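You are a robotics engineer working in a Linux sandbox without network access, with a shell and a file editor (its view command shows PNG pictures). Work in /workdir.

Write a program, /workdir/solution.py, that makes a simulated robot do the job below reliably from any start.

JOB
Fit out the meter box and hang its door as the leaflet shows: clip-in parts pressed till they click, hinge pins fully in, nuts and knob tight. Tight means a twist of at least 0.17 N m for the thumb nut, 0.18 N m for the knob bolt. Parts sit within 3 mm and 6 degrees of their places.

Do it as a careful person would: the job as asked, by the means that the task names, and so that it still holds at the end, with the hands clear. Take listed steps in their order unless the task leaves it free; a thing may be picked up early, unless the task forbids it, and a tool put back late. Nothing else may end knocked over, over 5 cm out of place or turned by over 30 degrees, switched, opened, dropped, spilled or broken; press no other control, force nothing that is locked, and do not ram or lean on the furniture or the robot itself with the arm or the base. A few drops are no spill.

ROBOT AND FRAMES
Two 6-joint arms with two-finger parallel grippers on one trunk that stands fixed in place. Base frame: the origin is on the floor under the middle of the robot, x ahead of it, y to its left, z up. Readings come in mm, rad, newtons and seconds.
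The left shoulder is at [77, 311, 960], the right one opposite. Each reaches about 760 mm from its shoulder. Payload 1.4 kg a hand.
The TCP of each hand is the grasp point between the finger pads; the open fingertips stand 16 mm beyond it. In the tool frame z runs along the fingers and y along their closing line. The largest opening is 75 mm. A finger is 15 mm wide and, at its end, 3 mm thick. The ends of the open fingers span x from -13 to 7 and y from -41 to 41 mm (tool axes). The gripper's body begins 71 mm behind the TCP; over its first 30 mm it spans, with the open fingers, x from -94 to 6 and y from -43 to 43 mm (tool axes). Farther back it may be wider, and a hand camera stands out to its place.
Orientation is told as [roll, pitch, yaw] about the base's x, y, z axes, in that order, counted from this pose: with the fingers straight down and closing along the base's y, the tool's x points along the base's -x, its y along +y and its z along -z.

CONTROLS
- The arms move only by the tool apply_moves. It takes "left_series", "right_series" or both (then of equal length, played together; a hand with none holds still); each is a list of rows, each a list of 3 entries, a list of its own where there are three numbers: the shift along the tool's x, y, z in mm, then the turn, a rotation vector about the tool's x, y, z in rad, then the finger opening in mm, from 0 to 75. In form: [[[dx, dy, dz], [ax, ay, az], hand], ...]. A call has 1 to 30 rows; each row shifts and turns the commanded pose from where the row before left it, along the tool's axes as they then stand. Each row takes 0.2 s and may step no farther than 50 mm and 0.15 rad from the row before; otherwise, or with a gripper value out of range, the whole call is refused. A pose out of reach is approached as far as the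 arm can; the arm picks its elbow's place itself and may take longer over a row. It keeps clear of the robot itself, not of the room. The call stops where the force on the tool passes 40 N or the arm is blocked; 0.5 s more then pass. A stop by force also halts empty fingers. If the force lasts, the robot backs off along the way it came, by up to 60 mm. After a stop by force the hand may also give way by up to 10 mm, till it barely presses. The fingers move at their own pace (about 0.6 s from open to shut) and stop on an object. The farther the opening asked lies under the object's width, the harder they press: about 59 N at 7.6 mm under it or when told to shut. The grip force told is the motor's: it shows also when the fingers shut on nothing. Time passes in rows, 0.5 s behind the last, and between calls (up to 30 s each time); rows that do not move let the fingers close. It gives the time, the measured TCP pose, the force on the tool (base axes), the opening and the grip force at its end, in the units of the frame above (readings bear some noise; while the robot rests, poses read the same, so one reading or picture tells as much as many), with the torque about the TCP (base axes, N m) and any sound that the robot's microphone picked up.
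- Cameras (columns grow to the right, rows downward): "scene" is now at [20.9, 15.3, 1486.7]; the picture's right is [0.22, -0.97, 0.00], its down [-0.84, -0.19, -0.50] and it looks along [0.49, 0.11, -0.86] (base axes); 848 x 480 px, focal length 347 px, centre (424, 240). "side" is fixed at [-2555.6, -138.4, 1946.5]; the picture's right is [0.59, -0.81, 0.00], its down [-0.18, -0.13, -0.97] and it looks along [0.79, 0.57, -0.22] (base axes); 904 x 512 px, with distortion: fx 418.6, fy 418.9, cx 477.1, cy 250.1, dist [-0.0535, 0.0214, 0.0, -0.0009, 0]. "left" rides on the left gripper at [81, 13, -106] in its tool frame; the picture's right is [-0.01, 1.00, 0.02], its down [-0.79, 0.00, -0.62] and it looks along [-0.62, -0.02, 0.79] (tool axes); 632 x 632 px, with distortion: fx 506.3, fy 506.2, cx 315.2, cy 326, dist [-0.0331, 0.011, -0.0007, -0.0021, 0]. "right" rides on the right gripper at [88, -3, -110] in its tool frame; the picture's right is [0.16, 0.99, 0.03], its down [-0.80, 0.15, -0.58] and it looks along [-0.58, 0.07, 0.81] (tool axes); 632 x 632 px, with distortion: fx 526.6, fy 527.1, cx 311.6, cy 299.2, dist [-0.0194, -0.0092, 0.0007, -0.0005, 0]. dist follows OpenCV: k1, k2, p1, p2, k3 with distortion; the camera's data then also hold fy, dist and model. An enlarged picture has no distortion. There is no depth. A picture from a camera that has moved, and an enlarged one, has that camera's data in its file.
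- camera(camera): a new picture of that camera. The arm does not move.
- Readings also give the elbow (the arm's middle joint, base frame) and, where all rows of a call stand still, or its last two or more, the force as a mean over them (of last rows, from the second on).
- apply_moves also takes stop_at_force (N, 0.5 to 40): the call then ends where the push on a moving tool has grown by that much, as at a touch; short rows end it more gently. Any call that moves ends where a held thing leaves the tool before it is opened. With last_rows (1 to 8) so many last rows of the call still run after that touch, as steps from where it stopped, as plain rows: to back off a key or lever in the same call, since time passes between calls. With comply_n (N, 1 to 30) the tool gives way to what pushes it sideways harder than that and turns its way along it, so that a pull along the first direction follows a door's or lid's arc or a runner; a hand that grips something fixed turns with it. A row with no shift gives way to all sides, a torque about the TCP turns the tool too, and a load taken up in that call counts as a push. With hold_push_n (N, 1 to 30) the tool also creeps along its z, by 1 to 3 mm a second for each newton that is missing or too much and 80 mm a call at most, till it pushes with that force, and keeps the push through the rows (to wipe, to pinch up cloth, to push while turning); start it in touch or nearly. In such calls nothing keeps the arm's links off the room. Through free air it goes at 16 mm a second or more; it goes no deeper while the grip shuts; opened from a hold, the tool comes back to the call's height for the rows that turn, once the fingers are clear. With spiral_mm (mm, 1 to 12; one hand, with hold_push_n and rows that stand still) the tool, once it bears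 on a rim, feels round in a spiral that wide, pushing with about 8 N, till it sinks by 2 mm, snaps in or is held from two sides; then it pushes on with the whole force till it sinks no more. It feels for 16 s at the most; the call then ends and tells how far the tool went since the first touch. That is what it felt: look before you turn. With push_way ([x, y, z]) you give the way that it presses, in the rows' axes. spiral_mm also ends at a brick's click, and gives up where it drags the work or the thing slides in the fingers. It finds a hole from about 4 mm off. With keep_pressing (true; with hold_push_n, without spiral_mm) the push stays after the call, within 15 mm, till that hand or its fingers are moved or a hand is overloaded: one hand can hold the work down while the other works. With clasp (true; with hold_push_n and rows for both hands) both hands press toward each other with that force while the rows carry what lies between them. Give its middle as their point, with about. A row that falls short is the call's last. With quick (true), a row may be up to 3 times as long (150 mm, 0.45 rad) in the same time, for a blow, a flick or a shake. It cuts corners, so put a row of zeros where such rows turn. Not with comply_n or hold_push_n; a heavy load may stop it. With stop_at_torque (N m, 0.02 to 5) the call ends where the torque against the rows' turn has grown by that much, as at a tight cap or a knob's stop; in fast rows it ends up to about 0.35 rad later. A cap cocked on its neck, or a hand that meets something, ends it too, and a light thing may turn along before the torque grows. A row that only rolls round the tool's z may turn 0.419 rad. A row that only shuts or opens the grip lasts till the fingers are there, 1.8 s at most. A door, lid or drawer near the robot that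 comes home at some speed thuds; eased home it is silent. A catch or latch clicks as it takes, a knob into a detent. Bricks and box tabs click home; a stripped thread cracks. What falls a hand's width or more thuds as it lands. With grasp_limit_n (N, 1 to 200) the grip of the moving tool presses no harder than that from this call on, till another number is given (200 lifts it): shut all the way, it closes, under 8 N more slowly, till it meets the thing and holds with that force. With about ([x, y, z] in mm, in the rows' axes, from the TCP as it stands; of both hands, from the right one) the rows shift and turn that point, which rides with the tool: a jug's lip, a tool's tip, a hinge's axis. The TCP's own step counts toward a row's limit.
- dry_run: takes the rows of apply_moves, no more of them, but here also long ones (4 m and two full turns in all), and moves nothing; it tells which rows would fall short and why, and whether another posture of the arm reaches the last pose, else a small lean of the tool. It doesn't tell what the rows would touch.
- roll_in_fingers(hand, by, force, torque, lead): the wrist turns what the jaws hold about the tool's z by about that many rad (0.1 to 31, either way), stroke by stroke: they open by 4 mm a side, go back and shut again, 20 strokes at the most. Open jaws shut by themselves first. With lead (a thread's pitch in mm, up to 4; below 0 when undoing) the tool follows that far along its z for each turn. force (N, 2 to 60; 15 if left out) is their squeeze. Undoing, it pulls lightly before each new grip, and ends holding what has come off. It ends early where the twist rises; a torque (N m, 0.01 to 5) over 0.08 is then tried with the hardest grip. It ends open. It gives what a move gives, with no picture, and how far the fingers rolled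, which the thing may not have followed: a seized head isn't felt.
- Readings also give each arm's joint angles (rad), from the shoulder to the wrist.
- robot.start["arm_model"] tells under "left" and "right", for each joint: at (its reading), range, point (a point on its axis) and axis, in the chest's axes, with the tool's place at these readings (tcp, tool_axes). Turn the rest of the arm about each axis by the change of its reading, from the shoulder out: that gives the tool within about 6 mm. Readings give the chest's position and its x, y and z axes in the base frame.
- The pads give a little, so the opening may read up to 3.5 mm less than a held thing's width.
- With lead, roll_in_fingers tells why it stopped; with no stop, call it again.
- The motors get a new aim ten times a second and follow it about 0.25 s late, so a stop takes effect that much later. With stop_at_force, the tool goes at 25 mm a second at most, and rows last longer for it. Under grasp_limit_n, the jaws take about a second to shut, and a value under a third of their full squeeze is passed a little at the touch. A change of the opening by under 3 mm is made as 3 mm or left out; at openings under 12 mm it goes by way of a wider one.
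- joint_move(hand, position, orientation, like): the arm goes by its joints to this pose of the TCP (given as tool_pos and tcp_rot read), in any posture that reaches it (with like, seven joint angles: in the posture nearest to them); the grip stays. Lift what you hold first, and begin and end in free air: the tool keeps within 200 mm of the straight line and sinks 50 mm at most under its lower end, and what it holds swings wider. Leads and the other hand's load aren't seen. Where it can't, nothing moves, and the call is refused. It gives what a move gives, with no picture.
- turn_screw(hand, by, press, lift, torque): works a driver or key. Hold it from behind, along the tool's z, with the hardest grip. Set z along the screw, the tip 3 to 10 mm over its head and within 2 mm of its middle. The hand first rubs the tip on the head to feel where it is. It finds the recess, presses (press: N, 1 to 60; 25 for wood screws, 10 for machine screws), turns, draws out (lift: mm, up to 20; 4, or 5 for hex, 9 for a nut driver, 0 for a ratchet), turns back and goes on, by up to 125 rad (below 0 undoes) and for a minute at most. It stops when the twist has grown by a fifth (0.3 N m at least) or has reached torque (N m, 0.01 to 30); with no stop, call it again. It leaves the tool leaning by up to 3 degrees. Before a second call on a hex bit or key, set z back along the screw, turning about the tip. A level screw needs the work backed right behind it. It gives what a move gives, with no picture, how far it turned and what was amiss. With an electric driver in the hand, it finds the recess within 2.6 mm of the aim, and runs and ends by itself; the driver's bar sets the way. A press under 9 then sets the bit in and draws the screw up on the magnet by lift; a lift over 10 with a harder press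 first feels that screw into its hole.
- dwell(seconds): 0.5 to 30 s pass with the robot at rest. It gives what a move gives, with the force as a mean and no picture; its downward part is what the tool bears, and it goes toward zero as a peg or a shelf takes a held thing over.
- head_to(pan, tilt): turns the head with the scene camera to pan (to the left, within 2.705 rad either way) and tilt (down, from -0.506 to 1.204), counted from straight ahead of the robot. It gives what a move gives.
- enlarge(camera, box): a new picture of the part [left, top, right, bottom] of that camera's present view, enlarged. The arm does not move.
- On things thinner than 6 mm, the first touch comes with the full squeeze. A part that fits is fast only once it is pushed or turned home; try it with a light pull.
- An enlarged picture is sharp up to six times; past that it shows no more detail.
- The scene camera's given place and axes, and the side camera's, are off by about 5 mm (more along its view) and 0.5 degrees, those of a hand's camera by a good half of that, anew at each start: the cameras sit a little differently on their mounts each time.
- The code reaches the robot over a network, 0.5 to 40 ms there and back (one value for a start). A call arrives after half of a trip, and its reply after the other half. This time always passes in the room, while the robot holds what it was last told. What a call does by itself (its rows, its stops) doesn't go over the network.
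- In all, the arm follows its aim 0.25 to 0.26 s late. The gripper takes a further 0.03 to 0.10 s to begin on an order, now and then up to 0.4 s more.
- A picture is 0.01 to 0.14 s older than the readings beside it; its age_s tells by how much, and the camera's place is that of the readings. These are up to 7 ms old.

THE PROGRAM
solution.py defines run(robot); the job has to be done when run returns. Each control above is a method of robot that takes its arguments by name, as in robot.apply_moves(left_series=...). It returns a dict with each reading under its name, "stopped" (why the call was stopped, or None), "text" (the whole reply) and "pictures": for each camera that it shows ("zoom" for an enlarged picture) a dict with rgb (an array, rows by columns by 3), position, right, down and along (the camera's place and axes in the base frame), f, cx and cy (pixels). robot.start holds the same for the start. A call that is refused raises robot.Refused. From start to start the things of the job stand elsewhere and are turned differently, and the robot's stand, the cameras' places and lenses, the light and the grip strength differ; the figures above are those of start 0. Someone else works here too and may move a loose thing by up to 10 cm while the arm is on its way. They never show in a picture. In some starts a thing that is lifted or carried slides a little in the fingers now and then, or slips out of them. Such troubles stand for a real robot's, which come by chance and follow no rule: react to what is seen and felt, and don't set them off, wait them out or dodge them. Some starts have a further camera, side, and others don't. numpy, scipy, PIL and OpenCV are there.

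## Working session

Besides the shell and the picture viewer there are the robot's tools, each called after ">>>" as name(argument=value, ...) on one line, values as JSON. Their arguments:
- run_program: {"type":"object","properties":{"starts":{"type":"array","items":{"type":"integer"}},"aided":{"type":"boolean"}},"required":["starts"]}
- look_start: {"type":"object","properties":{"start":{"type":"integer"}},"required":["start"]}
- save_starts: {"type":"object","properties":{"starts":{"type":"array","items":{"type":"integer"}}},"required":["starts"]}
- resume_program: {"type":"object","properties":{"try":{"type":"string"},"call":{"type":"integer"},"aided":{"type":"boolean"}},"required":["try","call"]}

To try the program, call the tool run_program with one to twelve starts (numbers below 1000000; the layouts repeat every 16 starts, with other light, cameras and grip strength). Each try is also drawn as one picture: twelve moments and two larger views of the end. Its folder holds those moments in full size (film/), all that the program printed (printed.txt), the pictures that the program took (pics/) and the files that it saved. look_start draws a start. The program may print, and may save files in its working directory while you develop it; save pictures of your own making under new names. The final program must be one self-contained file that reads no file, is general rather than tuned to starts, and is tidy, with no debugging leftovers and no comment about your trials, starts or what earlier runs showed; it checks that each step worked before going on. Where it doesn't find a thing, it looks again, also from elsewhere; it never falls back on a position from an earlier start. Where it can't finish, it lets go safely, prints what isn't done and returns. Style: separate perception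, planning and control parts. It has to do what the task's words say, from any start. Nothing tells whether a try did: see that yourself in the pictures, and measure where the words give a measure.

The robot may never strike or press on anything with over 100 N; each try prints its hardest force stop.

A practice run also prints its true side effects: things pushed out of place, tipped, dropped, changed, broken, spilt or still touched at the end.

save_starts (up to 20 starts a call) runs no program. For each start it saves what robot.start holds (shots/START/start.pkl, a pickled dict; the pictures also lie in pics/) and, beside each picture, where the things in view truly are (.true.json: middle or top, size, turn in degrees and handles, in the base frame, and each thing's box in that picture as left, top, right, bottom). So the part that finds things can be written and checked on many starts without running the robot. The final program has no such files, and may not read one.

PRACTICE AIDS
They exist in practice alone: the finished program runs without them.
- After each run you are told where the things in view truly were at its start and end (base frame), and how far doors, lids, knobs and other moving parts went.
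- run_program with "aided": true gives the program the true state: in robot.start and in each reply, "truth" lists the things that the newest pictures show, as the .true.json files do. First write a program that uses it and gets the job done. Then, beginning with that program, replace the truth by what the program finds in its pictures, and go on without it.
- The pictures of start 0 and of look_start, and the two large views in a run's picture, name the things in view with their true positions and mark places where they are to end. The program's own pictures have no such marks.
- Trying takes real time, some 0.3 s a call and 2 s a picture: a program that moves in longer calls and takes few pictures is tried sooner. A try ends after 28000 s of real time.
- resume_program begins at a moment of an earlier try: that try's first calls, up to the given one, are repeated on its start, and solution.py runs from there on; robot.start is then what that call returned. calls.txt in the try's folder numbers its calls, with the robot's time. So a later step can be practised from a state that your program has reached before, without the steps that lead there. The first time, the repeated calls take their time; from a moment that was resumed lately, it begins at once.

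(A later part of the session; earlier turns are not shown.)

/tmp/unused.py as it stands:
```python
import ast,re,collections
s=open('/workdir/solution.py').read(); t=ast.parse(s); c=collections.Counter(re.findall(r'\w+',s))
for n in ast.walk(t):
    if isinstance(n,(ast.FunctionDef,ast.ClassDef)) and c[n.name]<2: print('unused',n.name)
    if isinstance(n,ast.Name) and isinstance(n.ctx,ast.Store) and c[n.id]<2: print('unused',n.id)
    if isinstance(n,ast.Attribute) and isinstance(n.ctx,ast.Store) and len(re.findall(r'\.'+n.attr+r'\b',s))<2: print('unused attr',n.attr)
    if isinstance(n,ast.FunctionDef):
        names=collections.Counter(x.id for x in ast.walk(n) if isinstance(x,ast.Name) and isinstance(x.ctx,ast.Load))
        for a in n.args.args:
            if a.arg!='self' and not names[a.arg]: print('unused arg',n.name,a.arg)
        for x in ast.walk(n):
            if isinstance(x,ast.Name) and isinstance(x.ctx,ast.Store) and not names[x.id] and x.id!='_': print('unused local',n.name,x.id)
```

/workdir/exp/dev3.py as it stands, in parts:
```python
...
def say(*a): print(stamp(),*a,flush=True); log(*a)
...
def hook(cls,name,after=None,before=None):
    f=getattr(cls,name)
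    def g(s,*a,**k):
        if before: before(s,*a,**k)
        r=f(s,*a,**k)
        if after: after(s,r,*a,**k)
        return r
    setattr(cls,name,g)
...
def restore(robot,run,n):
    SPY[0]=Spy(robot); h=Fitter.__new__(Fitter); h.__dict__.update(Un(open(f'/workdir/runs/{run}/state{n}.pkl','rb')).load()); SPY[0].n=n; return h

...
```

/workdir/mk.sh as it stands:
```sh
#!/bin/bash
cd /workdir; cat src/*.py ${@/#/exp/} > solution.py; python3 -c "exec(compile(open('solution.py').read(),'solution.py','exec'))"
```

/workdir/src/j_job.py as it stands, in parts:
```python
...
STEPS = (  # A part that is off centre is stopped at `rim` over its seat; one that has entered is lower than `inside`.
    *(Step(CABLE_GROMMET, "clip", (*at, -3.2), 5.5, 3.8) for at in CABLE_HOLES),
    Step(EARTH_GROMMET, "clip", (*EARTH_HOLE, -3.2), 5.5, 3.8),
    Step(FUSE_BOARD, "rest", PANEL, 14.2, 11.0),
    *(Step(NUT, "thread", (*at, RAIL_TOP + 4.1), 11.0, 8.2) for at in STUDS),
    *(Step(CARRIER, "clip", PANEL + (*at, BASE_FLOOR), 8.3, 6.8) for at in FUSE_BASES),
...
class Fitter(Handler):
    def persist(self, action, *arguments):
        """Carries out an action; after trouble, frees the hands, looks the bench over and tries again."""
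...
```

```bash
cd /workdir && cat src/b_solids.py; sed -n 1,200p src/c_models.py
```

```text
# ======================================================================================
# Solid models: things are unions of convex pieces, with flat marks drawn on them.
# ======================================================================================

class Piece:
    """A convex solid between two polygons of equal corner count, counter-clockwise from above."""

    def __init__(self, foot, top, colour, smooth=False, bevel=0.0, weight=1.0):
        self.corners = np.vstack([foot, top]).astype(float)
        self.colour, self.smooth, self.bevel, self.weight = colour, smooth, bevel, weight
        n = self.sides = len(foot)
        self.faces = [[i, (i + 1) % n, n + (i + 1) % n, n + i] for i in range(n)]
        self.faces += [list(range(n - 1, -1, -1)), list(range(n, 2 * n))]
        areas = [cross(self.corners[f], np.roll(self.corners[f], -1, 0)).sum(0) for f in self.faces]
        centres = np.array([self.corners[f].mean(0) for f in self.faces])
        normals = unit(areas)
        normals *= np.sign(np.sum(normals * (centres - self.corners.mean(0)), 1))[:, None]
        self.planes = np.column_stack([normals, -np.sum(normals * centres, 1)])

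    def edges(self):
        """Each edge as its two corners, its two faces and whether it shows only in outline."""
        n = self.sides
        for i in range(n):
            j = (i + 1) % n
            yield i, j, i, n, False
            yield n + i, n + j, i, n + 1, False
            yield j, n + j, i, j, self.smooth

    def moved(self, t):
        corners = apply(t, self.corners)
        return Piece(corners[:self.sides], corners[self.sides:], self.colour, self.smooth, self.bevel, self.weight)


class Mark:
    """A label or a hole's mouth: a flat polygon, seen from the side on which it runs counter-clockwise."""

    def __init__(self, corners, colour, weight=1.0):
        self.corners, self.colour, self.weight = np.asarray(corners, float), colour, weight
        self.normal = unit(cross(self.corners, np.roll(self.corners, -1, 0)).sum(0))

    def moved(self, t):
        return Mark(apply(t, self.corners), self.colour, self.weight)


def span(extent):
    return (-extent / 2, extent / 2) if np.isscalar(extent) else tuple(sorted(extent))


def rectangle(x, y, z):
    (x0, x1), (y0, y1) = span(x), span(y)
    return np.array([[x0, y0, z], [x1, y0, z], [x1, y1, z], [x0, y1, z]], float)


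def circle(radius, z, at=(0, 0), sides=20):
    angle = (np.arange(sides) + 0.5) * 2 * math.pi / sides
    return np.column_stack([at[0] + radius * np.cos(angle), at[1] + radius * np.sin(angle), np.full(sides, z)])


def block(x, y, z, colour, **looks):
    """A cuboid; x and y are either a range or a width about zero."""
    return Piece(rectangle(x, y, z[0]), rectangle(x, y, z[1]), colour, **looks)


def drum(radius, z, colour, at=(0, 0), sides=20, smooth=True, **looks):
    """An upright cylinder or prism; with two radii, a cone's stump."""
    lower, upper = (radius, radius) if np.isscalar(radius) else radius
    return Piece(circle(lower, z[0], at, sides), circle(upper, z[1], at, sides), colour, smooth, **looks)


def fence(at, size, wall, z, colour, **looks):
    """Four walls round an opening of the given size."""
    (x0, x1), (y0, y1) = np.add(span(size[0]), at[0]), np.add(span(size[1]), at[1])
    return [block((x0 - wall, x1 + wall), (y0 - wall, y0), z, colour, **looks),
            block((x0 - wall, x1 + wall), (y1, y1 + wall), z, colour, **looks),
            block((x0 - wall, x0), (y0, y1), z, colour, **looks),
            block((x1, x1 + wall), (y0, y1), z, colour, **looks)]


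class Shape:
    """Pieces and marks, with points sampled along those of their edges that can be seen."""

    def __init__(self, items, spacing=2.0):
        self.pieces = [item for item in items if isinstance(item, Piece)]
        self.marks = [item for item in items if isinstance(item, Mark)]
        self.planes = np.vstack([p.planes for p in self.pieces])
        self.first_plane = np.cumsum([0] + [len(p.planes) for p in self.pieces])[:-1]
        self.corners = np.vstack([item.corners for item in self.pieces + self.marks])
        self.low, self.high = self.corners.min(0), self.corners.max(0)
        self.middle = (self.low + self.high) / 2
        self.centroid = np.average([p.corners.mean(0) for p in self.pieces], 0,
                                   [np.ptp(p.corners, axis=0).prod() for p in self.pieces])
        self.radius = float(np.linalg.norm(self.corners - self.middle, axis=1).max())
        if spacing:
            self._sample_edges(spacing)

    def distances(self, points):
        """Signed distance (a lower bound) from each point to each piece."""
        heights = points @ self.planes[:, :3].T + self.planes[:, 3]
        return np.maximum.reduceat(heights, self.first_plane, axis=-1)

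    def blocks(self, points, eye):
        """Which of the points the shape hides from the eye."""
        hidden = np.zeros(len(points), bool)
        offset = self.middle - points
        ahead = np.maximum(np.sum(offset * unit(eye - points), 1), 0)
        near = np.flatnonzero(np.sum(offset ** 2, 1) - ahead ** 2 < self.radius ** 2 + 1)
        if len(near):
            start = (self.planes[:, :3] @ points[near].T + (self.planes[:, 3:] + 0.02)).astype(np.float32)
            climb = (self.planes[:, :3] @ eye + self.planes[:, 3]).astype(np.float32)[:, None] - start
            meet = -start / np.where(np.abs(climb) < 1e-6, np.float32(1e-6), climb)
            enter, leave = meet * (climb < 0), np.where(climb < 0, np.float32(1), meet)
            for piece, first in zip(self.pieces, self.first_plane):
                own = slice(first, first + len(piece.planes))
                hidden[near] |= np.maximum(enter[own].max(0), 0) < np.minimum(leave[own].min(0), 1)
        return hidden

    def _sample_edges(self, spacing):
        rows, first = [], 0
        for item in self.pieces + self.marks:
            n = len(item.corners)
            if isinstance(item, Mark):
                edges = [(i, (i + 1) % n, item.normal, item.normal, False, 0.0) for i in range(n)]
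            else:
                edges = [(a, b, item.planes[f, :3], item.planes[g, :3], smooth, item.bevel)
                         for a, b, f, g, smooth in item.edges()]
            for a, b, normal_a, normal_b, smooth, bevel in edges:
                length = norm(item.corners[a] - item.corners[b])
                count = max(1, round(length / spacing))
                weight = item.weight * min(1.0, 2 * length / spacing)
                rows += [(first + a, first + b, (k + 0.5) / count, *normal_a, *normal_b, smooth, bevel, weight)
                         for k in range(count) if weight and bevel < length * min(k + 0.5, count - k - 0.5) / count]
            first += n
        rows = np.array(rows, float)
        ends, share = rows[:, :2].astype(int), rows[:, 2:3]
        points = self.corners[ends[:, 0]] * (1 - share) + self.corners[ends[:, 1]] * share
        keep, creases = self._real_edges(points, rows[:, 3:6], rows[:, 6:9])
        self.points, self.crease = points[keep], creases[keep]
        self.tangents = unit(self.corners[ends[keep, 1]] - self.corners[ends[keep, 0]])
        self.normal_a, self.normal_b = rows[keep, 3:6], rows[keep, 6:9]
        self.smooth, self.bevel, self.weight = rows[keep, 9] > 0, rows[keep, 10], rows[keep, 11]

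    def _real_edges(self, points, normal_a, normal_b):
        """Drops edges that are buried, or that only join flush faces of one colour; flags inside corners."""
        cosine = np.sum(normal_a * normal_b, 1, keepdims=True)
        along_a, along_b = unit(cosine * normal_a - normal_b), unit(cosine * normal_b - normal_a)
        colours = np.array([p.colour for p in self.pieces] + [""])

        def colour_at(offset):
            distances = self.distances(points + offset)
            return colours[np.where(distances.min(1) < 0, distances.argmin(1), -1)]

        own = colour_at(-0.03 * (normal_a + normal_b))
        on_a, on_b = colour_at(0.1 * along_a + 0.01 * normal_a), colour_at(0.1 * along_b + 0.01 * normal_b)
        covered = (on_a != "")[:, None]
        beyond, outward = np.where(covered, -along_b, -along_a), np.where(covered, normal_b, normal_a)
        under, over = colour_at(0.1 * beyond - 0.01 * outward), colour_at(0.1 * beyond + 0.01 * outward)
        joint = (on_a != "") != (on_b != "")
        mark = cosine[:, 0] > 0.9999
        keep = mark | ~((on_a != "") & (on_b != "") | joint & (under == own) & (over == ""))
        return keep, joint & (over != "") & ~mark


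class Body:
    """A shape at a pose and scale."""

    def __init__(self, shape, place, scale=1.0):
        self.shape, self.pose, self.scale = shape, place, scale

    def at(self, place):
        return Body(self.shape, place, self.scale)

    def world(self, points):
        return apply(self.pose, np.asarray(points, float) * self.scale)

    def place(self, local):
        """The pose in the room of a pose given in the shape's own measures."""
        return pose(self.world(local[:3, 3]), self.pose[:3, :3] @ local[:3, :3])

    def local(self, points):
        return (np.asarray(points, float) - self.pose[:3, 3]) @ self.pose[:3, :3] / self.scale

    @property
    def middle(self):
        return self.world(self.shape.middle)

    @property
    def radius(self):
        return self.shape.radius * self.scale

    @property
    def corners(self):
        return self.world(self.shape.corners)

    def distance(self, points):
        return self.shape.distances(self.local(points)).min(-1) * self.scale

    def hides(self, points, eye):
        return self.shape.blocks(self.local(points), self.local(eye))

    def visible_edges(self, eye, limit=math.inf):
        """Indices, positions and weights of the edge samples that show from the eye."""
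        s = self.shape
        eye = self.local(eye)
        rays = unit(eye - s.points)
        face_a, face_b = np.sum(rays * s.normal_a, 1), np.sum(rays * s.normal_b, 1)
        outline = ((face_a > 0) != (face_b > 0)) & ~s.crease
        index = np.flatnonzero(np.where(s.smooth, outline, np.maximum(face_a, face_b) > 0.03))
        index = index[thin_out(len(index), limit)]
        index = index[~s.blocks(s.points[index], eye)]
        both = s.normal_a[index] + s.normal_b[index]
        across = unit(cross(rays[index], s.tangents[index]))
        across *= np.sign(np.sum(across * both, 1))[:, None]
        bulge = np.where(outline[index, None], across, unit(both)) - both
        points = s.points[index] + (s.bevel * ~s.crease)[index, None] * bulge
        soft = (s.bevel[index] > 0) & ~outline[index]
        return index, self.world(points), s.weight[index] * np.where(soft | s.crease[index], 0.4, 1.0)


def paint(canvas, points, value):
    """Fills the convex outline of some points, given in pixels."""
    outline = cv2.convexHull(np.rint(np.clip(points, -1e4, 1e4) * 8).astype(np.int32))
    cv2.fillConvexPoly(canvas, outline, value, cv2.LINE_4, 3)


def layers(bodies, marks=False):
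    """The bodies' pieces with their corners in the room, the lowest first."""
    items = [(item, body.world(item.corners)) for body in bodies
             for item in body.shape.pieces + (body.shape.marks if marks else [])]
    return sorted(items, key=lambda pair: round(pair[1][:, 2].max() + 0.5 * isinstance(pair[0], Mark), 2))


class Relief:
    """The height of whatever is uppermost, on a millimetre grid over the bench; `void` is the gap in front of it."""

    CORNER, SIZE = np.array([100, -800]), (900, 1700)

    def __init__(self, bench, void, bodies):
        self.bench = bench
        heights = np.zeros(self.SIZE, np.int16)
        paint(heights, (void[:, :2] - self.CORNER)[:, ::-1], -1000)
        for _, corners in layers(bodies):
            paint(heights, (corners[:, :2] - self.CORNER)[:, ::-1], round(10 * (corners[:, 2].max() - bench)))
        self._grown = {0: heights}

    def grown(self, margin):
        """The heights with everything widened (or narrowed) by a whole number of millimetres."""
        if margin not in self._grown:
            nearest = max(m for m in self._grown if 0 <= m <= max(margin, 0))
            change, steps = cv2.dilate if margin > 0 else cv2.erode, abs(margin - nearest)
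            square = round(0.41 * abs(margin)) - round(0.41 * nearest)
            heights = change(self._grown[nearest], None, iterations=square)
            plus = cv2.getStructuringElement(cv2.MORPH_CROSS, (3, 3))
            self._grown[margin] = change(heights, plus, iterations=steps - square)
        return self._grown[margin]

    def cells(self, points):
        row = np.clip(points[..., 0] + (0.5 - self.CORNER[0]), 0, self.SIZE[0] - 1).astype(np.int32)
        column = np.clip(points[..., 1] + (0.5 - self.CORNER[1]), 0, self.SIZE[1] - 1).astype(np.int32)
        return row * self.SIZE[1] + column

    def height(self, points, margin=0):
        return self.bench + self.grown(margin).ravel()[self.cells(np.asarray(points))] / 10


# ======================================================================================
# The kit's parts at full size (a kit is some percent larger or smaller as a whole).
# Each part's frame has the box's axes once it is fitted: x right, y back, z up.
# ======================================================================================

ALONG_X = pose(rotation=rot(Y * math.pi / 2))
BENCH_TOP, BOARD_TOP, FLOOR, RAIL_TOP, RIM = -25.8, -11.7, 2.3, 7.8, 59.9
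BOARD_X, BOARD_Y, BENCH_HALF, BENCH_FRONT = (-459.6, 459.6), (-195.2, 154.4), 575.0, -231.0
STUDS = ((-92.0, -10.0), (92.0, -10.0))
CABLE_HOLES, EARTH_HOLE = ((-88.0, -67.0), (88.0, -67.0)), (-42.0, -67.0)
KNOB_HOLE, HINGE_Y, HINGE_Z, HINGE_END = (0.0, -83.0), 112.0, 62.0, 134.0
RACK = np.array([-381.8, -141.35, BOARD_TOP])
PINS_IN_RACK = [pose(RACK + (30.5, y, 21.8), rot(-Y * math.pi / 2)) for y in (-24, 24)]
KNOB_IN_RACK = pose(RACK + (59.0, 0.0, 12.2), rot(Z * math.pi / 8))
FUSE_BASES, BASE_FLOOR = ((30.8, 25.5), (62.8, 25.5), (94.8, 25.5)), 10.7
SWITCH_FRAME, METER_FRAME, LINK_FRAME = (-89.1, 26.5), (-29.05, 2.4), (36.75, -37.55)
CUT_OUT, DOOR_TOP = (-29.0, 45.9), 13.55


def box_items():
    items = fence((0, 0), (260.8, 200.8), 1.6, (FLOOR, RIM), "steel") + [block(264, 204, (0, FLOOR), "steel")]
    items += [block(228.3, (y - 6.6, y + 6.6), (FLOOR, RAIL_TOP), "steel", weight=0.5) for y in (-10.1, 67.5)]
    items += [drum(2.9, (RAIL_TOP, 22.0), "steel", at, 12) for at in STUDS]
    items += [Mark(circle(8.3, FLOOR, at), "hole") for at in CABLE_HOLES]
    items += [Mark(circle(5.8, FLOOR, EARTH_HOLE), "hole"), Mark(circle(3.1, RIM + 0.2, KNOB_HOLE, 12), "hole"),
              block(22.2, (-100.4, -73.0), (53.0, RIM + 0.2), "steel")]
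    for side, ends in itertools.product((-1, 1), ((92.0, 104.0), (122.0, HINGE_END))):
        items.append(drum(5.25, sorted(side * np.array(ends)), "steel", (-HINGE_Z, HINGE_Y), 16).moved(ALONG_X))
    return items


def board_items():
    items = [block(BOARD_X, BOARD_Y, (BENCH_TOP, BOARD_TOP), "wood")]
    for side in (-1, 1):
        for x, y in (((107, 151), (-108, -102)), ((132, 151), (-102, -81)), ((132, 151), (82, 110))):
            items.append(block(side * np.array(x), y, (BOARD_TOP, 7), "iron", weight=0))
    return items


def rack_items():
    items = [block((-42.8, 76.6), 83.5, (0, 7.7), "wood"), block((45, 73), 28, (7.7, 26.2), "wood")]
    for y in (-24, 24):
        items += [block((-9, 23), (y - 9, y + 9), (7.7, 19.8), "wood"),
                  block((-9, 23), (y - 9, y - 2.4), (19.8, 24), "wood"),
                  block((-9, 23), (y + 2.4, y + 9), (19.8, 24), "wood"),
                  block((-28, -16.7), (y - 2.7, y + 2.7), (7.7, 16.3), "wood")]
    return [item.moved(pose(RACK)) for item in items]


def fuse_board_items():
    items = [block(240, 123, (0, 4.1), "brown", bevel=0.5)]
    items += [Mark(circle(3.55, 4.1, (x, -37.5), 12), "hole") for x, _ in STUDS]
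    for at, size in ((SWITCH_FRAME, (18.7, 54.9)), (METER_FRAME, (52.7, 92.7)), (LINK_FRAME, (44.7, 16.8))):
        items += fence(at, size, 3.0, (4.1, 9.1), "black")
    for at in FUSE_BASES:
        items += fence(at, (14.55, 42.5), 4.85, (BASE_FLOOR, 19.0), "white")
        items.append(block(24.25, 52.2, (4.1, BASE_FLOOR), "white").moved(pose((*at, 0))))
    return items


def door_items():
    x, y = CUT_OUT
    items = [block(271.3, 211.3, (0, DOOR_TOP), "steel"), block(68, (-17, -7), (33, 41.5), "steel", bevel=1.5),
             Mark(rectangle((x - 23.75, x + 23.75), (y - 18.75, y + 18.75), DOOR_TOP), "hole"),
             Mark(rectangle((31.7, 88.6), (27.3, 64.4), DOOR_TOP), "yellow"),
             Mark(circle(4.25, DOOR_TOP, KNOB_HOLE, 12), "hole")]
    for side in (-1, 1):
        strap = sorted((side * 105.2, side * 120.7))
        items += [block((side * 26, side * 34), (-17, -7), (DOOR_TOP, 33), "steel", bevel=1.0),
                  block(strap, (85.3, 107.5), (DOOR_TOP, DOOR_TOP + 1.6), "steel"),
                  drum(5.25, strap, "steel", (-13.0, HINGE_Y), 16).moved(ALONG_X)]
    return items


def meter_items():
    return [block(51.8, 92, (0, 7.9), "black", bevel=0.8), block(51.5, (-14.9, 46), (7.9, 34.3), "black", bevel=2.0),
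            block(42.9, (-42.9, -20), (7.9, 18.2), "black", bevel=0.7),
            Mark(rectangle(44.5, (-14.3, 42.0), 34.3), "white"), Mark(rectangle(37.2, (19.8, 34.65), 34.3), "ink"),
            *(Mark(circle(3.0, 18.2, (x, -31.3), 12), "brass") for x in (-15, -5, 5, 15))]


def grommet_items(radius, colour):
    spigot, recess = radius - 5.0, radius - 6.5
    return [drum((spigot - 1.3, spigot), (0, 1.6), colour, weight=0.6), drum(spigot, (1.6, 5.5), colour, weight=0.6),
            drum(radius, (5.5, 14.0), colour), drum((radius, recess), (14.0, 17.0), colour, weight=0.6),
            Mark(circle(recess, 17.0), "hole", weight=0)]


def nut_items():
    return [drum(7.0, (0, 6.0), "brass"), drum(11.6, (6.0, 16.0), "brass", sides=12),
            Mark(circle(3.1, 16.0), "hole"), Mark(circle(3.1, 0.0)[::-1], "hole")]


def carrier_items():
    return [block(14, 42, (0, 11.3), "white", bevel=0.6), block(14, 42, (11.3, 16.9), "ivory", bevel=1.5),
            block(11, 30, (16.9, 31), "white", bevel=2.6)]


def link_items():
    return [block(44, 15.8, (0, 8.2), "black", bevel=1.0), block(39.8, 11.2, (8.2, 19.1), "brass", bevel=0.5),
            *(Mark(circle(3.25, 19.1, (x, 0), 12), "screw") for x in (-13, 0, 13))]


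def switch_items():
    return [block(17.9, 54, (0, 23.9), "white", bevel=0.7), block(17.9, 28, (23.9, 33.1), "white", bevel=0.7),
            block(12, 5.8, (33.1, 39), "red", bevel=1.0)]


def pin_items():
    return [drum((0.4, 2.0), (0, 4.5), "steel", sides=12), drum(2.0, (4.5, 43.5), "steel", sides=12),
            drum(5.5, (43.5, 61.0), "steel")]


def window_items():
    return [*fence((0, 0), (40, 30), 3.4, (0, 4.0), "black"), *fence((0, 0), (40, 30), 8.0, (4.0, 12.7), "black")]


def knob_items():
    return [drum(15.0, (20.0, 32.0), "grey", sides=8, smooth=False, bevel=0.5), drum(8.0, (14.0, 20.0), "grey"),
            drum(2.8, (3.0, 14.0), "steel", sides=12), drum((1.2, 2.8), (0, 3.0), "steel", sides=12)]


BOX, BOARD, RACK_SHAPE = Shape(box_items(), 3.0), Shape(board_items(), 8.0), Shape(rack_items())
UP, DOWN, ON_X, ON_Y = [np.eye(3)], [rot(X * math.pi)], [rot(Y * math.pi / 2)], [rot(X * math.pi / 2)]
ROUND_RESTS = UP + ON_X + DOWN + [rot(Y * 47 * DEG)]


def bench_relief(home, bodies):
    """The relief of some bodies on the bench; `home` is the box as it first stood there."""
    void = home.world(rectangle(3000, (BENCH_FRONT - 800, BENCH_FRONT - 45), BENCH_TOP))
    return Relief(void[0, 2], void, bodies)


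class Kind:
    """A sort of part.

    `colour` tells it from the bench, `rests` are the ways it can lie, `folds` counts the turns about z that
    leave it alike, `holds` are the pairs of faces to take it by, `weight` is in newtons, and `leans` are the
    angles by which it may tilt at a step in the ground.
    """

    def __init__(self, name, items, colour, rests, folds, holds, weight=0.2, leans=(0.3, 0.6, 0.9)):
        self.name, self.colour, self.rests, self.holds = name, colour, rests, holds
        self.weight, self.leans = weight, leans
        self.round, self.large = folds >= 8, Shape(items, 0).radius > 100
        self.shape = Shape(items, 3.0 if self.large else 1.5)
        self.least_score = 0.3 if self.large else {"steel": 0.2, "grey": 0.23}.get(colour, 0.3)
        self.stands = rests[:2] if len(rests) > 1 and abs(rests[1][2, 2]) < 0.1 else rests[:1]
        self.alike = np.array([pose(rotation=rot(Z * 2 * math.pi * k / folds)) for k in range(folds)])


Hold = collections.namedtuple("Hold", "across up width length height middle")


def sides(across, width, length, z, at=(0, 0)):
    """A hold by two upright faces."""
    return Hold(across, Z, width, length, z[1] - z[0], np.array([*at, np.mean(z)]))


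def ends(width, length, breadth):
    """A hold by top and bottom, for a part that lies on its side."""
    return Hold(Z, Y, width, length, breadth, width / 2 * Z)


CABLE_GROMMET = Kind("cable grommet", grommet_items(13.0, "black"), "black", ROUND_RESTS, 24,
                     [sides(X, 25.7, 9, (5.5, 14)), ends(17, 11, 11)])
EARTH_GROMMET = Kind("earth grommet", grommet_items(10.6, "green"), "green", ROUND_RESTS, 24,
                     [sides(X, 21.0, 9, (5.5, 14)), ends(17, 8, 8)])
FUSE_BOARD = Kind("fuse board", fuse_board_items(), "brown", UP, 1,
                  [sides(Y, 52.2, 24, (4.1, 19), FUSE_BASES[0]), sides(X, 4.85, 36, (11, 19), (21.1, 23)),
                   sides(X, 36.85, 36, (11, 19), (37.1, 23))], 2.0, (0.12, 0.35))
NUT = Kind("thumb nut", nut_items(), "brass", ROUND_RESTS, 12, [sides(X, 22.5, 9, (6, 16)), ends(16, 11, 11)])
CARRIER = Kind("fuse carrier", carrier_items(), "white", UP + ON_X + DOWN + ON_Y, 2,
               [sides(X, 11, 27, (18, 30)), sides(Y, 30, 9, (18, 30)), sides(Y, 42, 13, (0, 16)),
                sides(X, 14, 40, (0, 16)), ends(31, 8, 25)])
LINK = Kind("neutral link", link_items(), "brass", UP + ON_Y + DOWN, 2,
            [sides(Y, 11.2, 39, (8.2, 19)), sides(X, 39.8, 11, (8.2, 19)), sides(X, 44, 8, (0, 8.2)),
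             ends(19.1, 39, 11)], 0.4)
SWITCH = Kind("main switch", switch_items(), "white", UP + ON_X + ON_Y, 2,
              [sides(X, 17.9, 28, (15, 33)), sides(Y, 54, 17, (8, 23.9)), sides(Y, 28, 17, (23.9, 33))], 0.5)
METER = Kind("electric meter", meter_items(), "black", UP + ON_X + [ON_X[0].T], 1,
             [sides(X, 51.5, 44, (12, 33), (0, 7)), sides(Y, 60.9, 44, (19, 33), (0, 15.5))], 1.5)
COVER = Kind("terminal cover", [block(48.6, 28.6, (0, 15.9), "yellow", bevel=0.6)], "yellow", UP + ON_Y, 2,
             [sides(X, 48.6, 28, (2, 15.9)), sides(Y, 28.6, 48, (2, 15.9))])
DOOR = Kind("case door", door_items(), "steel", UP, 1,
            [sides(Y, 10, 50, (33, 41.5), (0, -12)), sides(X, 68, 10, (20, 41), (0, -12))], 4.5, (0.12, 0.3))
PIN = Kind("hinge pin", pin_items(), "steel", ON_X, 24, [sides(X, 10.9, 7, (43.5, 61))])
KNOB = Kind("knob bolt", knob_items(), "grey", DOWN + ON_X + UP + [rot(Y * 62 * DEG)], 8,
            [sides(X, 29.0, 11, (20, 32))], leans=(-0.15, 0.4, 0.8))
WINDOW = Kind("sight window", window_items(), "black", UP + DOWN + ON_Y, 2,
              [sides(X, 56, 45, (4, 12.7)), sides(Y, 46, 55, (4, 12.7))])


# ======================================================================================
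# The gripper, in the tool's frame.
# ======================================================================================

FINGER_FRONT, FINGERTIP, PAD_MIDDLE = 6.0, 16.5, (0, 0, 9.0)
```

```bash
cd /workdir && cp exp/p1.py exp/p_spoil.py && cat > exp/p1.py <<'E'
hook(Space,'roomy_height',lambda s,r,hand,tool,o,least:say('rise',round(least),round(r)))
def run(robot):
    h=restore(robot,'059_start77',211); w=h.world
    for st in STEPS[:5]: h.persist(h.carry_out,st)
    say('done')
E
./mk.sh dev3.py p1.py; awk 'length>120' src/*.py
```

```text
(no output)
```

>>> resume_program(try="059_start77", call=211, aided=true)

```text
start 77: the program ran to its end; ended at 906 s after 355 calls; force stops 0; side effects: meter parts board hangs over the edge; the hand isn't clear of meter nut1; picture: runs/060_start77/film.png
truly, at the start (base frame, mm): fuse board middle [732.0, -184.0, 763.0], turned 81.0 degrees; case door middle [674.0, 431.0, 774.0], turned 87.0 degrees; hinge pin middle [495.0, 514.0, 775.0], turned 86.0 degrees; hinge pin middle [540.0, 513.0, 775.0], turned 86.0 degrees; cable grommet middle [518.0, 218.0, 762.0], turned 129.0 degrees; cable grommet middle [475.0, 286.0, 762.0], turned 138.0 degrees; earth grommet middle [468.0, 192.0, 762.0], turned 81.0 degrees; thumb nut middle [454.0, 22.0, 762.0], turned 46.0 degrees; thumb nut middle [438.0, -307.0, 747.0], turned 148.0 degrees; fuse carrier middle [477.0, -284.0, 761.0], turned -146.0 degrees; fuse carrier middle [497.0, -120.0, 761.0], turned 174.0 degrees; fuse carrier middle [449.0, -165.0, 761.0], turned -84.0 degrees; neutral link middle [469.0, -234.0, 763.0], turned -93.0 degrees; main switch middle [545.0, -145.0, 763.0], turned 54.0 degrees; electric meter middle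 [519.0, -48.0, 770.0], turned 72.0 degrees; terminal cover middle [550.0, -221.0, 762.0], turned -84.0 degrees
truly, at the end (base frame, mm): fuse board middle [513.0, 145.0, 782.0], turned -93.0 degrees; case door middle [528.0, 432.0, 774.0], turned 86.0 degrees; hinge pin middle [350.0, 520.0, 775.0], turned -2.0 degrees; cable grommet middle [428.0, 234.0, 770.0], turned -143.0 degrees; cable grommet middle [419.0, 66.0, 770.0], turned 62.0 degrees; earth grommet middle [426.0, 190.0, 770.0], turned -168.0 degrees; thumb nut middle [344.0, -238.0, 762.0], turned 52.0 degrees; thumb nut middle [483.0, 235.0, 785.0], turned -34.0 degrees; fuse carrier middle [315.0, -278.0, 761.0], turned -150.0 degrees; fuse carrier middle [338.0, -114.0, 761.0], turned 173.0 degrees; fuse carrier middle [335.0, 64.0, 769.0], turned -152.0 degrees; neutral link middle [307.0, -228.0, 763.0], turned -93.0 degrees; main switch middle [385.0, -141.0, 763.0], turned 72.0 degrees; electric meter middle [361.0, -43.0, 770.0], turned 71.0 degrees; terminal cover middle [389.0, -216.0, 762.0], turned -86.0 degrees; sight window middle [326.0, 351.0, 760.0], turned 104.0 degrees
[211 325s] rise 22 71
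[233 361s] rise 22 22
[267 405s] rise 22 22
[290 442s] rise 22 22
[310 475s] rise 23 23
[328 509s] TROUBLE stopped in row 5 (left hand): the held thing left the tool; the commanded pose is now the measured o
Trying again after trouble: stopped in row 5 (left hand): the held thing left the tool; the commanded pose is now the measured one
[358 528s] rise 22 22
[387 569s] rise 22 22
[566 906s] done
```

```bash
cd /workdir && ./mk.sh && python3 /tmp/unused.py; mkdir -p bak/46 && cp -r src exp solution.py bak/46/; md5sum solution.py; wc -l solution.py; grep -n "truth\|open(\|pickle" solution.py
```

```text
unused run
unused __getitem__
90419846b31080b19dbac76a7aff62d3  solution.py
2848 solution.py
```

>>> run_program(starts=[1000,1001,1002,1003,1004,1005,1006,1007,1008,1009], aided=false)

```text
start 1000: the program ran to its end; ended at 2303 s after 1343 calls; force stops 0; side effects: none; picture: runs/061_start1000/film.png
truly, at the start (base frame, mm): fuse board middle [664.0, -251.0, 757.0], turned -131.0 degrees; case door middle [623.0, 494.0, 768.0], turned 91.0 degrees; hinge pin middle [440.0, 507.0, 769.0], turned 91.0 degrees; hinge pin middle [487.0, 506.0, 769.0], turned 91.0 degrees; cable grommet middle [413.0, -26.0, 756.0], turned -76.0 degrees; cable grommet middle [409.0, 57.0, 756.0], turned -2.0 degrees; earth grommet middle [390.0, -112.0, 742.0], turned 72.0 degrees; thumb nut middle [468.0, -49.0, 755.0], turned -66.0 degrees; thumb nut middle [431.0, 104.0, 755.0], turned 123.0 degrees; fuse carrier middle [444.0, -311.0, 754.0], turned -129.0 degrees; fuse carrier middle [465.0, -116.0, 763.0], turned -70.0 degrees; fuse carrier middle [432.0, -164.0, 763.0], turned 79.0 degrees; neutral link middle [405.0, -229.0, 757.0],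 turned -48.0 degrees; main switch middle [515.0, -260.0, 756.0], turned 110.0 degrees; electric meter middle [536.0, -113.0, 764.0], turned 20.0 degrees; terminal cover middle [532.0, -194.0, 755.0], turned -156.0 degrees
truly, at the end (base frame, mm): fuse board middle [620.0, 130.0, 777.0], turned -91.0 degrees; case door middle [598.0, 131.0, 827.0], turned -91.0 degrees; hinge pin middle [701.0, 8.0, 820.0], turned -178.0 degrees; hinge pin middle [706.0, 248.0, 820.0], turned 178.0 degrees; electric meter middle [623.0, 158.0, 788.0], turned -91.0 degrees; sight window middle [638.0, 158.0, 823.0], turned 89.0 degrees; knob bolt middle [511.0, 132.0, 824.0], turned 66.0 degrees
All parts are fitted.

start 1001: the program ran to its end; ended at 2468 s after 1444 calls; force stops 1, the hardest at 40 N; side effects: none; picture: runs/061_start1001/film.png
truly, at the start (base frame, mm): fuse board middle [637.0, -137.0, 756.0], turned 82.0 degrees; case door middle [586.0, 420.0, 767.0], turned 90.0 degrees; hinge pin middle [400.0, 498.0, 768.0], turned 88.0 degrees; hinge pin middle [445.0, 498.0, 768.0], turned 88.0 degrees; cable grommet middle [394.0, 2.0, 755.0], turned 103.0 degrees; cable grommet middle [433.0, -20.0, 755.0], turned 78.0 degrees; earth grommet middle [356.0, 221.0, 741.0], turned -97.0 degrees; thumb nut middle [390.0, 227.0, 755.0], turned 100.0 degrees; thumb nut middle [339.0, -74.0, 741.0], turned -61.0 degrees; fuse carrier middle [417.0, 80.0, 754.0], turned -108.0 degrees; fuse carrier middle [404.0, -238.0, 754.0], turned -23.0 degrees; fuse carrier middle [386.0, -124.0, 754.0], turned 72.0 degrees; neutral link middle [524.0, -256.0, 756.0], turned 169.0 degrees; main switch middle [477.0, -112.0, 756.0], turned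 -122.0 degrees; electric meter middle [376.0, 166.0, 763.0], turned -83.0 degrees; terminal cover middle [467.0, -192.0, 755.0], turned 96.0 degrees
truly, at the end (base frame, mm): fuse board middle [573.0, 143.0, 775.0], turned -89.0 degrees; case door middle [553.0, 143.0, 823.0], turned -89.0 degrees; hinge pin middle [655.0, 29.0, 816.0], turned -177.0 degrees; hinge pin middle [652.0, 258.0, 816.0], turned 11.0 degrees; fuse carrier middle [599.0, 54.0, 790.0], turned -89.0 degrees; fuse carrier middle [598.0, 84.0, 789.0], turned -90.0 degrees; main switch middle [596.0, 226.0, 788.0], turned -89.0 degrees; electric meter middle [575.0, 170.0, 786.0], turned -89.0 degrees; terminal cover middle [546.0, 169.0, 784.0], turned 91.0 degrees; sight window middle [590.0, 171.0, 819.0], turned 91.0 degrees; knob bolt middle [470.0, 141.0, 820.0], turned -67.0 degrees
Trying again after trouble: stopped in row 6 (left hand): the held thing left the tool; the commanded pose is now the measured one
All parts are fitted.
Trying again after trouble: stopped in row 4 (left hand): the force on the tool passed its limit at 40 N (the readings are from after the stop); the commanded pose is now the measured one

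start 1002: the program ran to its end; ended at 2618 s after 1477 calls; force stops 0; side effects: none; picture: runs/061_start1002/film.png
truly, at the start (base frame, mm): fuse board middle [753.0, -193.0, 758.0], turned 84.0 degrees; case door middle [671.0, 381.0, 769.0], turned 95.0 degrees; hinge pin middle [485.0, 422.0, 770.0], turned 92.0 degrees; hinge pin middle [529.0, 426.0, 770.0], turned 92.0 degrees; cable grommet middle [458.0, 225.0, 744.0], turned -25.0 degrees; cable grommet middle [532.0, -148.0, 757.0], turned -82.0 degrees; earth grommet middle [425.0, 312.0, 744.0], turned -2.0 degrees; thumb nut middle [509.0, -3.0, 757.0], turned -25.0 degrees; thumb nut middle [458.0, 163.0, 746.0], turned 93.0 degrees; fuse carrier middle [510.0, -352.0, 752.0], turned -161.0 degrees; fuse carrier middle [528.0, -194.0, 756.0], turned 13.0 degrees; fuse carrier middle [562.0, -223.0, 764.0], turned 105.0 degrees; neutral link middle [583.0, -283.0, 758.0], turned -83.0 degrees; main switch middle [648.0, -306.0, 768.0], turned -23.0 degrees; electric meter middle [620.0, -151.0, 765.0], turned -159.0 degrees; terminal cover middle [626.0, -275.0, 757.0], turned -102.0 degrees
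truly, at the end (base frame, mm): case door middle [659.0, 80.0, 825.0], turned -84.0 degrees; hinge pin middle [769.0, -22.0, 818.0], turned -174.0 degrees; hinge pin middle [745.0, 202.0, 818.0], turned 17.0 degrees; electric meter middle [678.0, 109.0, 788.0], turned -84.0 degrees; sight window middle [694.0, 111.0, 821.0], turned 96.0 degrees; knob bolt middle [578.0, 71.0, 821.0], turned 169.0 degrees
All parts are fitted.

start 1003: the program ran to its end; ended at 2357 s after 1385 calls; force stops 0; side effects: none; picture: runs/061_start1003/film.png
truly, at the start (base frame, mm): fuse board middle [682.0, -81.0, 769.0], turned 86.0 degrees; case door middle [576.0, 460.0, 780.0], turned 99.0 degrees; hinge pin middle [382.0, 512.0, 781.0], turned 99.0 degrees; hinge pin middle [427.0, 518.0, 781.0], turned 99.0 degrees; cable grommet middle [353.0, 386.0, 758.0], turned -83.0 degrees; cable grommet middle [384.0, 70.0, 754.0], turned -168.0 degrees; earth grommet middle [416.0, 191.0, 768.0], turned -127.0 degrees; thumb nut middle [425.0, 258.0, 768.0], turned -95.0 degrees; thumb nut middle [401.0, -32.0, 754.0], turned -51.0 degrees; fuse carrier middle [579.0, -291.0, 753.0], turned -166.0 degrees; fuse carrier middle [479.0, -76.0, 775.0], turned -7.0 degrees; fuse carrier middle [431.0, -127.0, 767.0], turned 118.0 degrees; neutral link middle [453.0, -201.0, 769.0], turned -95.0 degrees; main switch middle [570.0, -221.0, 769.0], turned -150.0 degrees; electric meter middle [552.0, -38.0, 776.0], turned 5.0 degrees; terminal cover middle [555.0, -139.0, 768.0], turned 139.0 degrees
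truly, at the end (base frame, mm): case door middle [575.0, 174.0, 837.0], turned -84.0 degrees; hinge pin middle [688.0, 69.0, 830.0], turned -4.0 degrees; hinge pin middle [663.0, 299.0, 830.0], turned -177.0 degrees; electric meter middle [594.0, 204.0, 799.0], turned -83.0 degrees; sight window middle [610.0, 205.0, 833.0], turned 96.0 degrees; knob bolt middle [492.0, 164.0, 833.0], turned -60.0 degrees
Trying again after trouble: stopped in row 8 (left hand): the held thing left the tool; the commanded pose is now the measured one
All parts are fitted.

start 1004: the program ran to its end; ended at 2298 s after 1326 calls; force stops 0; side effects: none; picture: runs/061_start1004/film.png
truly, at the start (base frame, mm): fuse board middle [697.0, -96.0, 767.0], turned 95.0 degrees; case door middle [620.0, 453.0, 778.0], turned 99.0 degrees; hinge pin middle [422.0, 524.0, 779.0], turned 92.0 degrees; hinge pin middle [466.0, 528.0, 779.0], turned 92.0 degrees; cable grommet middle [492.0, -22.0, 766.0], turned -163.0 degrees; cable grommet middle [460.0, 180.0, 766.0], turned -155.0 degrees; earth grommet middle [398.0, 202.0, 752.0], turned -166.0 degrees; thumb nut middle [406.0, 55.0, 752.0], turned 153.0 degrees; thumb nut middle [406.0, 164.0, 752.0], turned 78.0 degrees; fuse carrier middle [521.0, -286.0, 751.0], turned 7.0 degrees; fuse carrier middle [536.0, -134.0, 765.0], turned 123.0 degrees; fuse carrier middle [459.0, -123.0, 765.0], turned -60.0 degrees; neutral link middle [494.0, -180.0, 767.0], turned -135.0 degrees; main switch middle [615.0, -148.0, 767.0], turned -173.0 degrees; electric meter middle [579.0, -57.0, 774.0], turned 25.0 degrees; terminal cover middle [475.0, -229.0, 766.0], turned 139.0 degrees
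truly, at the end (base frame, mm): case door middle [600.0, 182.0, 834.0], turned -86.0 degrees; hinge pin middle [707.0, 76.0, 827.0], turned -176.0 degrees; hinge pin middle [690.0, 302.0, 827.0], turned 7.0 degrees; electric meter middle [619.0, 211.0, 797.0], turned -85.0 degrees; sight window middle [635.0, 212.0, 830.0], turned 94.0 degrees; knob bolt middle [517.0, 176.0, 830.0], turned 122.0 degrees
All parts are fitted.

start 1005: the program ran to its end; ended at 2387 s after 1377 calls; force stops 0; side effects: none; picture: runs/061_start1005/film.png
truly, at the start (base frame, mm): fuse board middle [732.0, -183.0, 763.0], turned 81.0 degrees; case door middle [674.0, 431.0, 774.0], turned 87.0 degrees; hinge pin middle [495.0, 514.0, 775.0], turned 86.0 degrees; hinge pin middle [540.0, 513.0, 775.0], turned 86.0 degrees; cable grommet middle [518.0, 218.0, 762.0], turned 129.0 degrees; cable grommet middle [475.0, 286.0, 762.0], turned 138.0 degrees; earth grommet middle [468.0, 192.0, 762.0], turned 82.0 degrees; thumb nut middle [454.0, 22.0, 762.0], turned 46.0 degrees; thumb nut middle [438.0, -307.0, 747.0], turned 148.0 degrees; fuse carrier middle [477.0, -284.0, 761.0], turned -146.0 degrees; fuse carrier middle [497.0, -120.0, 761.0], turned 174.0 degrees; fuse carrier middle [449.0, -165.0, 761.0], turned -83.0 degrees; neutral link middle [469.0, -234.0, 763.0], turned -93.0 degrees; main switch middle [545.0, -145.0, 763.0], turned 54.0 degrees; electric meter middle [519.0, -48.0, 770.0], turned 72.0 degrees; sight window middle [475.0, 345.0, 760.0], turned 105.0 degrees
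truly, at the end (base frame, mm): case door middle [646.0, 146.0, 832.0], turned -93.0 degrees; hinge pin middle [742.0, 24.0, 825.0], turned 177.0 degrees; hinge pin middle [754.0, 256.0, 825.0], turned 174.0 degrees; electric meter middle [672.0, 172.0, 793.0], turned -93.0 degrees; sight window middle [686.0, 172.0, 828.0], turned 87.0 degrees; knob bolt middle [562.0, 149.0, 828.0], turned -39.0 degrees
Trying again after trouble: stopped in row 6 (left hand): the held thing left the tool; the commanded pose is now the measured one
All parts are fitted.

start 1006: the program ran to its end; ended at 2994 s after 1858 calls; force stops 0; side effects: none; picture: runs/061_start1006/film.png
truly, at the start (base frame, mm): fuse board middle [707.0, -405.0, 758.0], turned -85.0 degrees; case door middle [703.0, 290.0, 769.0], turned -93.0 degrees; hinge pin middle [518.0, 354.0, 770.0], turned 85.0 degrees; hinge pin middle [565.0, 352.0, 770.0], turned 85.0 degrees; cable grommet middle [511.0, 132.0, 757.0], turned -96.0 degrees; cable grommet middle [520.0, -40.0, 757.0], turned -132.0 degrees; earth grommet middle [467.0, 150.0, 742.0], turned -42.0 degrees; thumb nut middle [452.0, -164.0, 742.0], turned 164.0 degrees; thumb nut middle [452.0, -73.0, 742.0], turned -145.0 degrees; fuse carrier middle [603.0, -453.0, 755.0], turned 21.0 degrees; fuse carrier middle [496.0, -394.0, 755.0], turned -70.0 degrees; fuse carrier middle [509.0, -309.0, 755.0], turned 9.0 degrees; neutral link middle [463.0, -301.0, 758.0], turned 103.0 degrees; main switch middle [574.0, -422.0, 757.0], turned 93.0 degrees; electric meter middle [572.0, -208.0, 765.0], turned 82.0 degrees; terminal cover middle [603.0, -330.0, 756.0], turned 117.0 degrees
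truly, at the end (base frame, mm): case door middle [662.0, -34.0, 829.0], turned -93.0 degrees; hinge pin middle [761.0, -160.0, 822.0], turned -169.0 degrees; hinge pin middle [772.0, 81.0, 822.0], turned 175.0 degrees; electric meter middle [686.0, -8.0, 789.0], turned -93.0 degrees; sight window middle [703.0, -7.0, 825.0], turned -93.0 degrees; knob bolt middle [574.0, -31.0, 825.0], turned 59.0 degrees
Trying again after trouble: a pose is out of reach
Trying again after trouble: stopped in row 8 (right hand): the held thing left the tool; the commanded pose is now the measured one
Trying again after trouble: stopped in row 15 (right hand): the held thing left the tool; the commanded pose is now the measured one
Trying again after trouble: the hinge pin does not enter its seat
Trying again after trouble: the hinge pin does not enter its seat
All parts are fitted.

start 1007: the program ran to its end; ended at 2203 s after 1240 calls; force stops 1, the hardest at 40 N; side effects: none; picture: runs/061_start1007/film.png
truly, at the start (base frame, mm): fuse board middle [704.0, -370.0, 768.0], turned -54.0 degrees; case door middle [648.0, 367.0, 779.0], turned 88.0 degrees; hinge pin middle [448.0, 451.0, 780.0], turned 92.0 degrees; hinge pin middle [496.0, 451.0, 780.0], turned 92.0 degrees; cable grommet middle [460.0, 167.0, 767.0], turned -64.0 degrees; cable grommet middle [425.0, 136.0, 767.0], turned 174.0 degrees; earth grommet middle [435.0, 20.0, 767.0], turned -141.0 degrees; thumb nut middle [472.0, 16.0, 766.0], turned 108.0 degrees; thumb nut middle [396.0, -294.0, 751.0], turned 127.0 degrees; fuse carrier middle [453.0, -33.0, 765.0], turned 34.0 degrees; fuse carrier middle [430.0, -180.0, 765.0], turned -139.0 degrees; fuse carrier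 middle [488.0, -222.0, 765.0], turned 93.0 degrees; neutral link middle [440.0, -266.0, 768.0], turned 29.0 degrees; main switch middle [524.0, -312.0, 767.0], turned 17.0 degrees; electric meter middle [563.0, -167.0, 775.0], turned -4.0 degrees; terminal cover middle [550.0, -243.0, 766.0], turned -14.0 degrees
truly, at the end (base frame, mm): fuse board middle [632.0, 69.0, 788.0], turned -88.0 degrees; case door middle [610.0, 68.0, 839.0], turned -88.0 degrees; hinge pin middle [721.0, -50.0, 832.0], turned -1.0 degrees; hinge pin middle [713.0, 193.0, 832.0], turned 179.0 degrees; fuse carrier middle [658.0, 38.0, 803.0], turned -89.0 degrees; fuse carrier middle [659.0, 6.0, 803.0], turned -88.0 degrees; fuse carrier middle [660.0, -25.0, 803.0], turned -88.0 degrees; electric meter middle [633.0, 98.0, 799.0], turned -88.0 degrees; sight window middle [649.0, 98.0, 835.0], turned 92.0 degrees; knob bolt middle [522.0, 65.0, 836.0], turned 29.0 degrees
Trying again after trouble: stopped in row 1 (right hand): the force on the tool passed its limit at 40 N (the readings are from after the stop); the commanded pose is now the measured one
All parts are fitted.

start 1008: the program ran to its end; ended at 2194 s after 1271 calls; force stops 0; side effects: none; picture: runs/061_start1008/film.png
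truly, at the start (base frame, mm): fuse board middle [674.0, -261.0, 766.0], turned -65.0 degrees; case door middle [596.0, 370.0, 777.0], turned 91.0 degrees; hinge pin middle [406.0, 432.0, 778.0], turned 88.0 degrees; hinge pin middle [451.0, 433.0, 778.0], turned 88.0 degrees; cable grommet middle [404.0, 174.0, 765.0], turned 21.0 degrees; cable grommet middle [435.0, 106.0, 765.0], turned -2.0 degrees; earth grommet middle [362.0, 326.0, 751.0], turned 11.0 degrees; thumb nut middle [435.0, -105.0, 765.0], turned -48.0 degrees; thumb nut middle [365.0, -47.0, 750.0], turned -156.0 degrees; fuse carrier middle [415.0, 53.0, 764.0], turned 134.0 degrees; fuse carrier middle [418.0, -298.0, 764.0], turned 118.0 degrees; fuse carrier middle [450.0, -220.0, 764.0], turned 36.0 degrees; neutral link middle [390.0, -278.0, 766.0], turned 59.0 degrees; main switch middle [485.0, -316.0, 766.0], turned -151.0 degrees; electric meter middle [533.0, -130.0, 773.0], turned 119.0 degrees; terminal cover middle [519.0, -252.0, 765.0], turned -75.0 degrees
truly, at the end (base frame, mm): fuse board middle [579.0, 75.0, 785.0], turned -90.0 degrees; case door middle [558.0, 75.0, 834.0], turned -90.0 degrees; hinge pin middle [658.0, -41.0, 827.0], turned -1.0 degrees; hinge pin middle [658.0, 189.0, 827.0], turned 177.0 degrees; fuse carrier middle [603.0, 15.0, 799.0], turned -90.0 degrees; electric meter middle [581.0, 102.0, 796.0], turned -90.0 degrees; sight window middle [596.0, 102.0, 830.0], turned -90.0 degrees; knob bolt middle [473.0, 74.0, 830.0], turned 79.0 degrees
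All parts are fitted.

start 1009: the program ran to its end; ended at 2574 s after 1580 calls; force stops 0; side effects: none; picture: runs/061_start1009/film.png
truly, at the start (base frame, mm): fuse board middle [657.0, -399.0, 758.0], turned 86.0 degrees; case door middle [671.0, 209.0, 769.0], turned 77.0 degrees; hinge pin middle [506.0, 290.0, 770.0], turned 86.0 degrees; hinge pin middle [551.0, 284.0, 770.0], turned 12.0 degrees; cable grommet middle [402.0, -128.0, 743.0], turned 7.0 degrees; cable grommet middle [567.0, -241.0, 757.0], turned -157.0 degrees; earth grommet middle [420.0, -52.0, 743.0], turned 128.0 degrees; thumb nut middle [521.0, 109.0, 757.0], turned -51.0 degrees; thumb nut middle [372.0, -370.0, 743.0], turned -119.0 degrees; fuse carrier middle [416.0, -246.0, 756.0], turned 112.0 degrees; fuse carrier middle [397.0, -404.0, 756.0], turned -43.0 degrees; fuse carrier middle [473.0, -385.0, 756.0], turned 53.0 degrees; neutral link middle [435.0, -420.0, 758.0], turned 77.0 degrees; main switch middle [518.0, -460.0, 768.0], turned 56.0 degrees; electric meter middle [525.0, -312.0, 765.0], turned -149.0 degrees; terminal cover middle [547.0, -399.0, 757.0], turned 106.0 degrees
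truly, at the end (base frame, mm): case door middle [612.0, -82.0, 825.0], turned -96.0 degrees; hinge pin middle [699.0, -207.0, 819.0], turned -8.0 degrees; hinge pin middle [722.0, 21.0, 819.0], turned 171.0 degrees; electric meter middle [636.0, -58.0, 788.0], turned -96.0 degrees; sight window middle [652.0, -59.0, 822.0], turned 84.0 degrees; knob bolt middle [529.0, -74.0, 822.0], turned 158.0 degrees
Trying again after trouble: stopped in row 10 (right hand): the held thing left the tool; the commanded pose is now the measured one
Trying again after trouble: a pose is out of reach
All parts are fitted.
```

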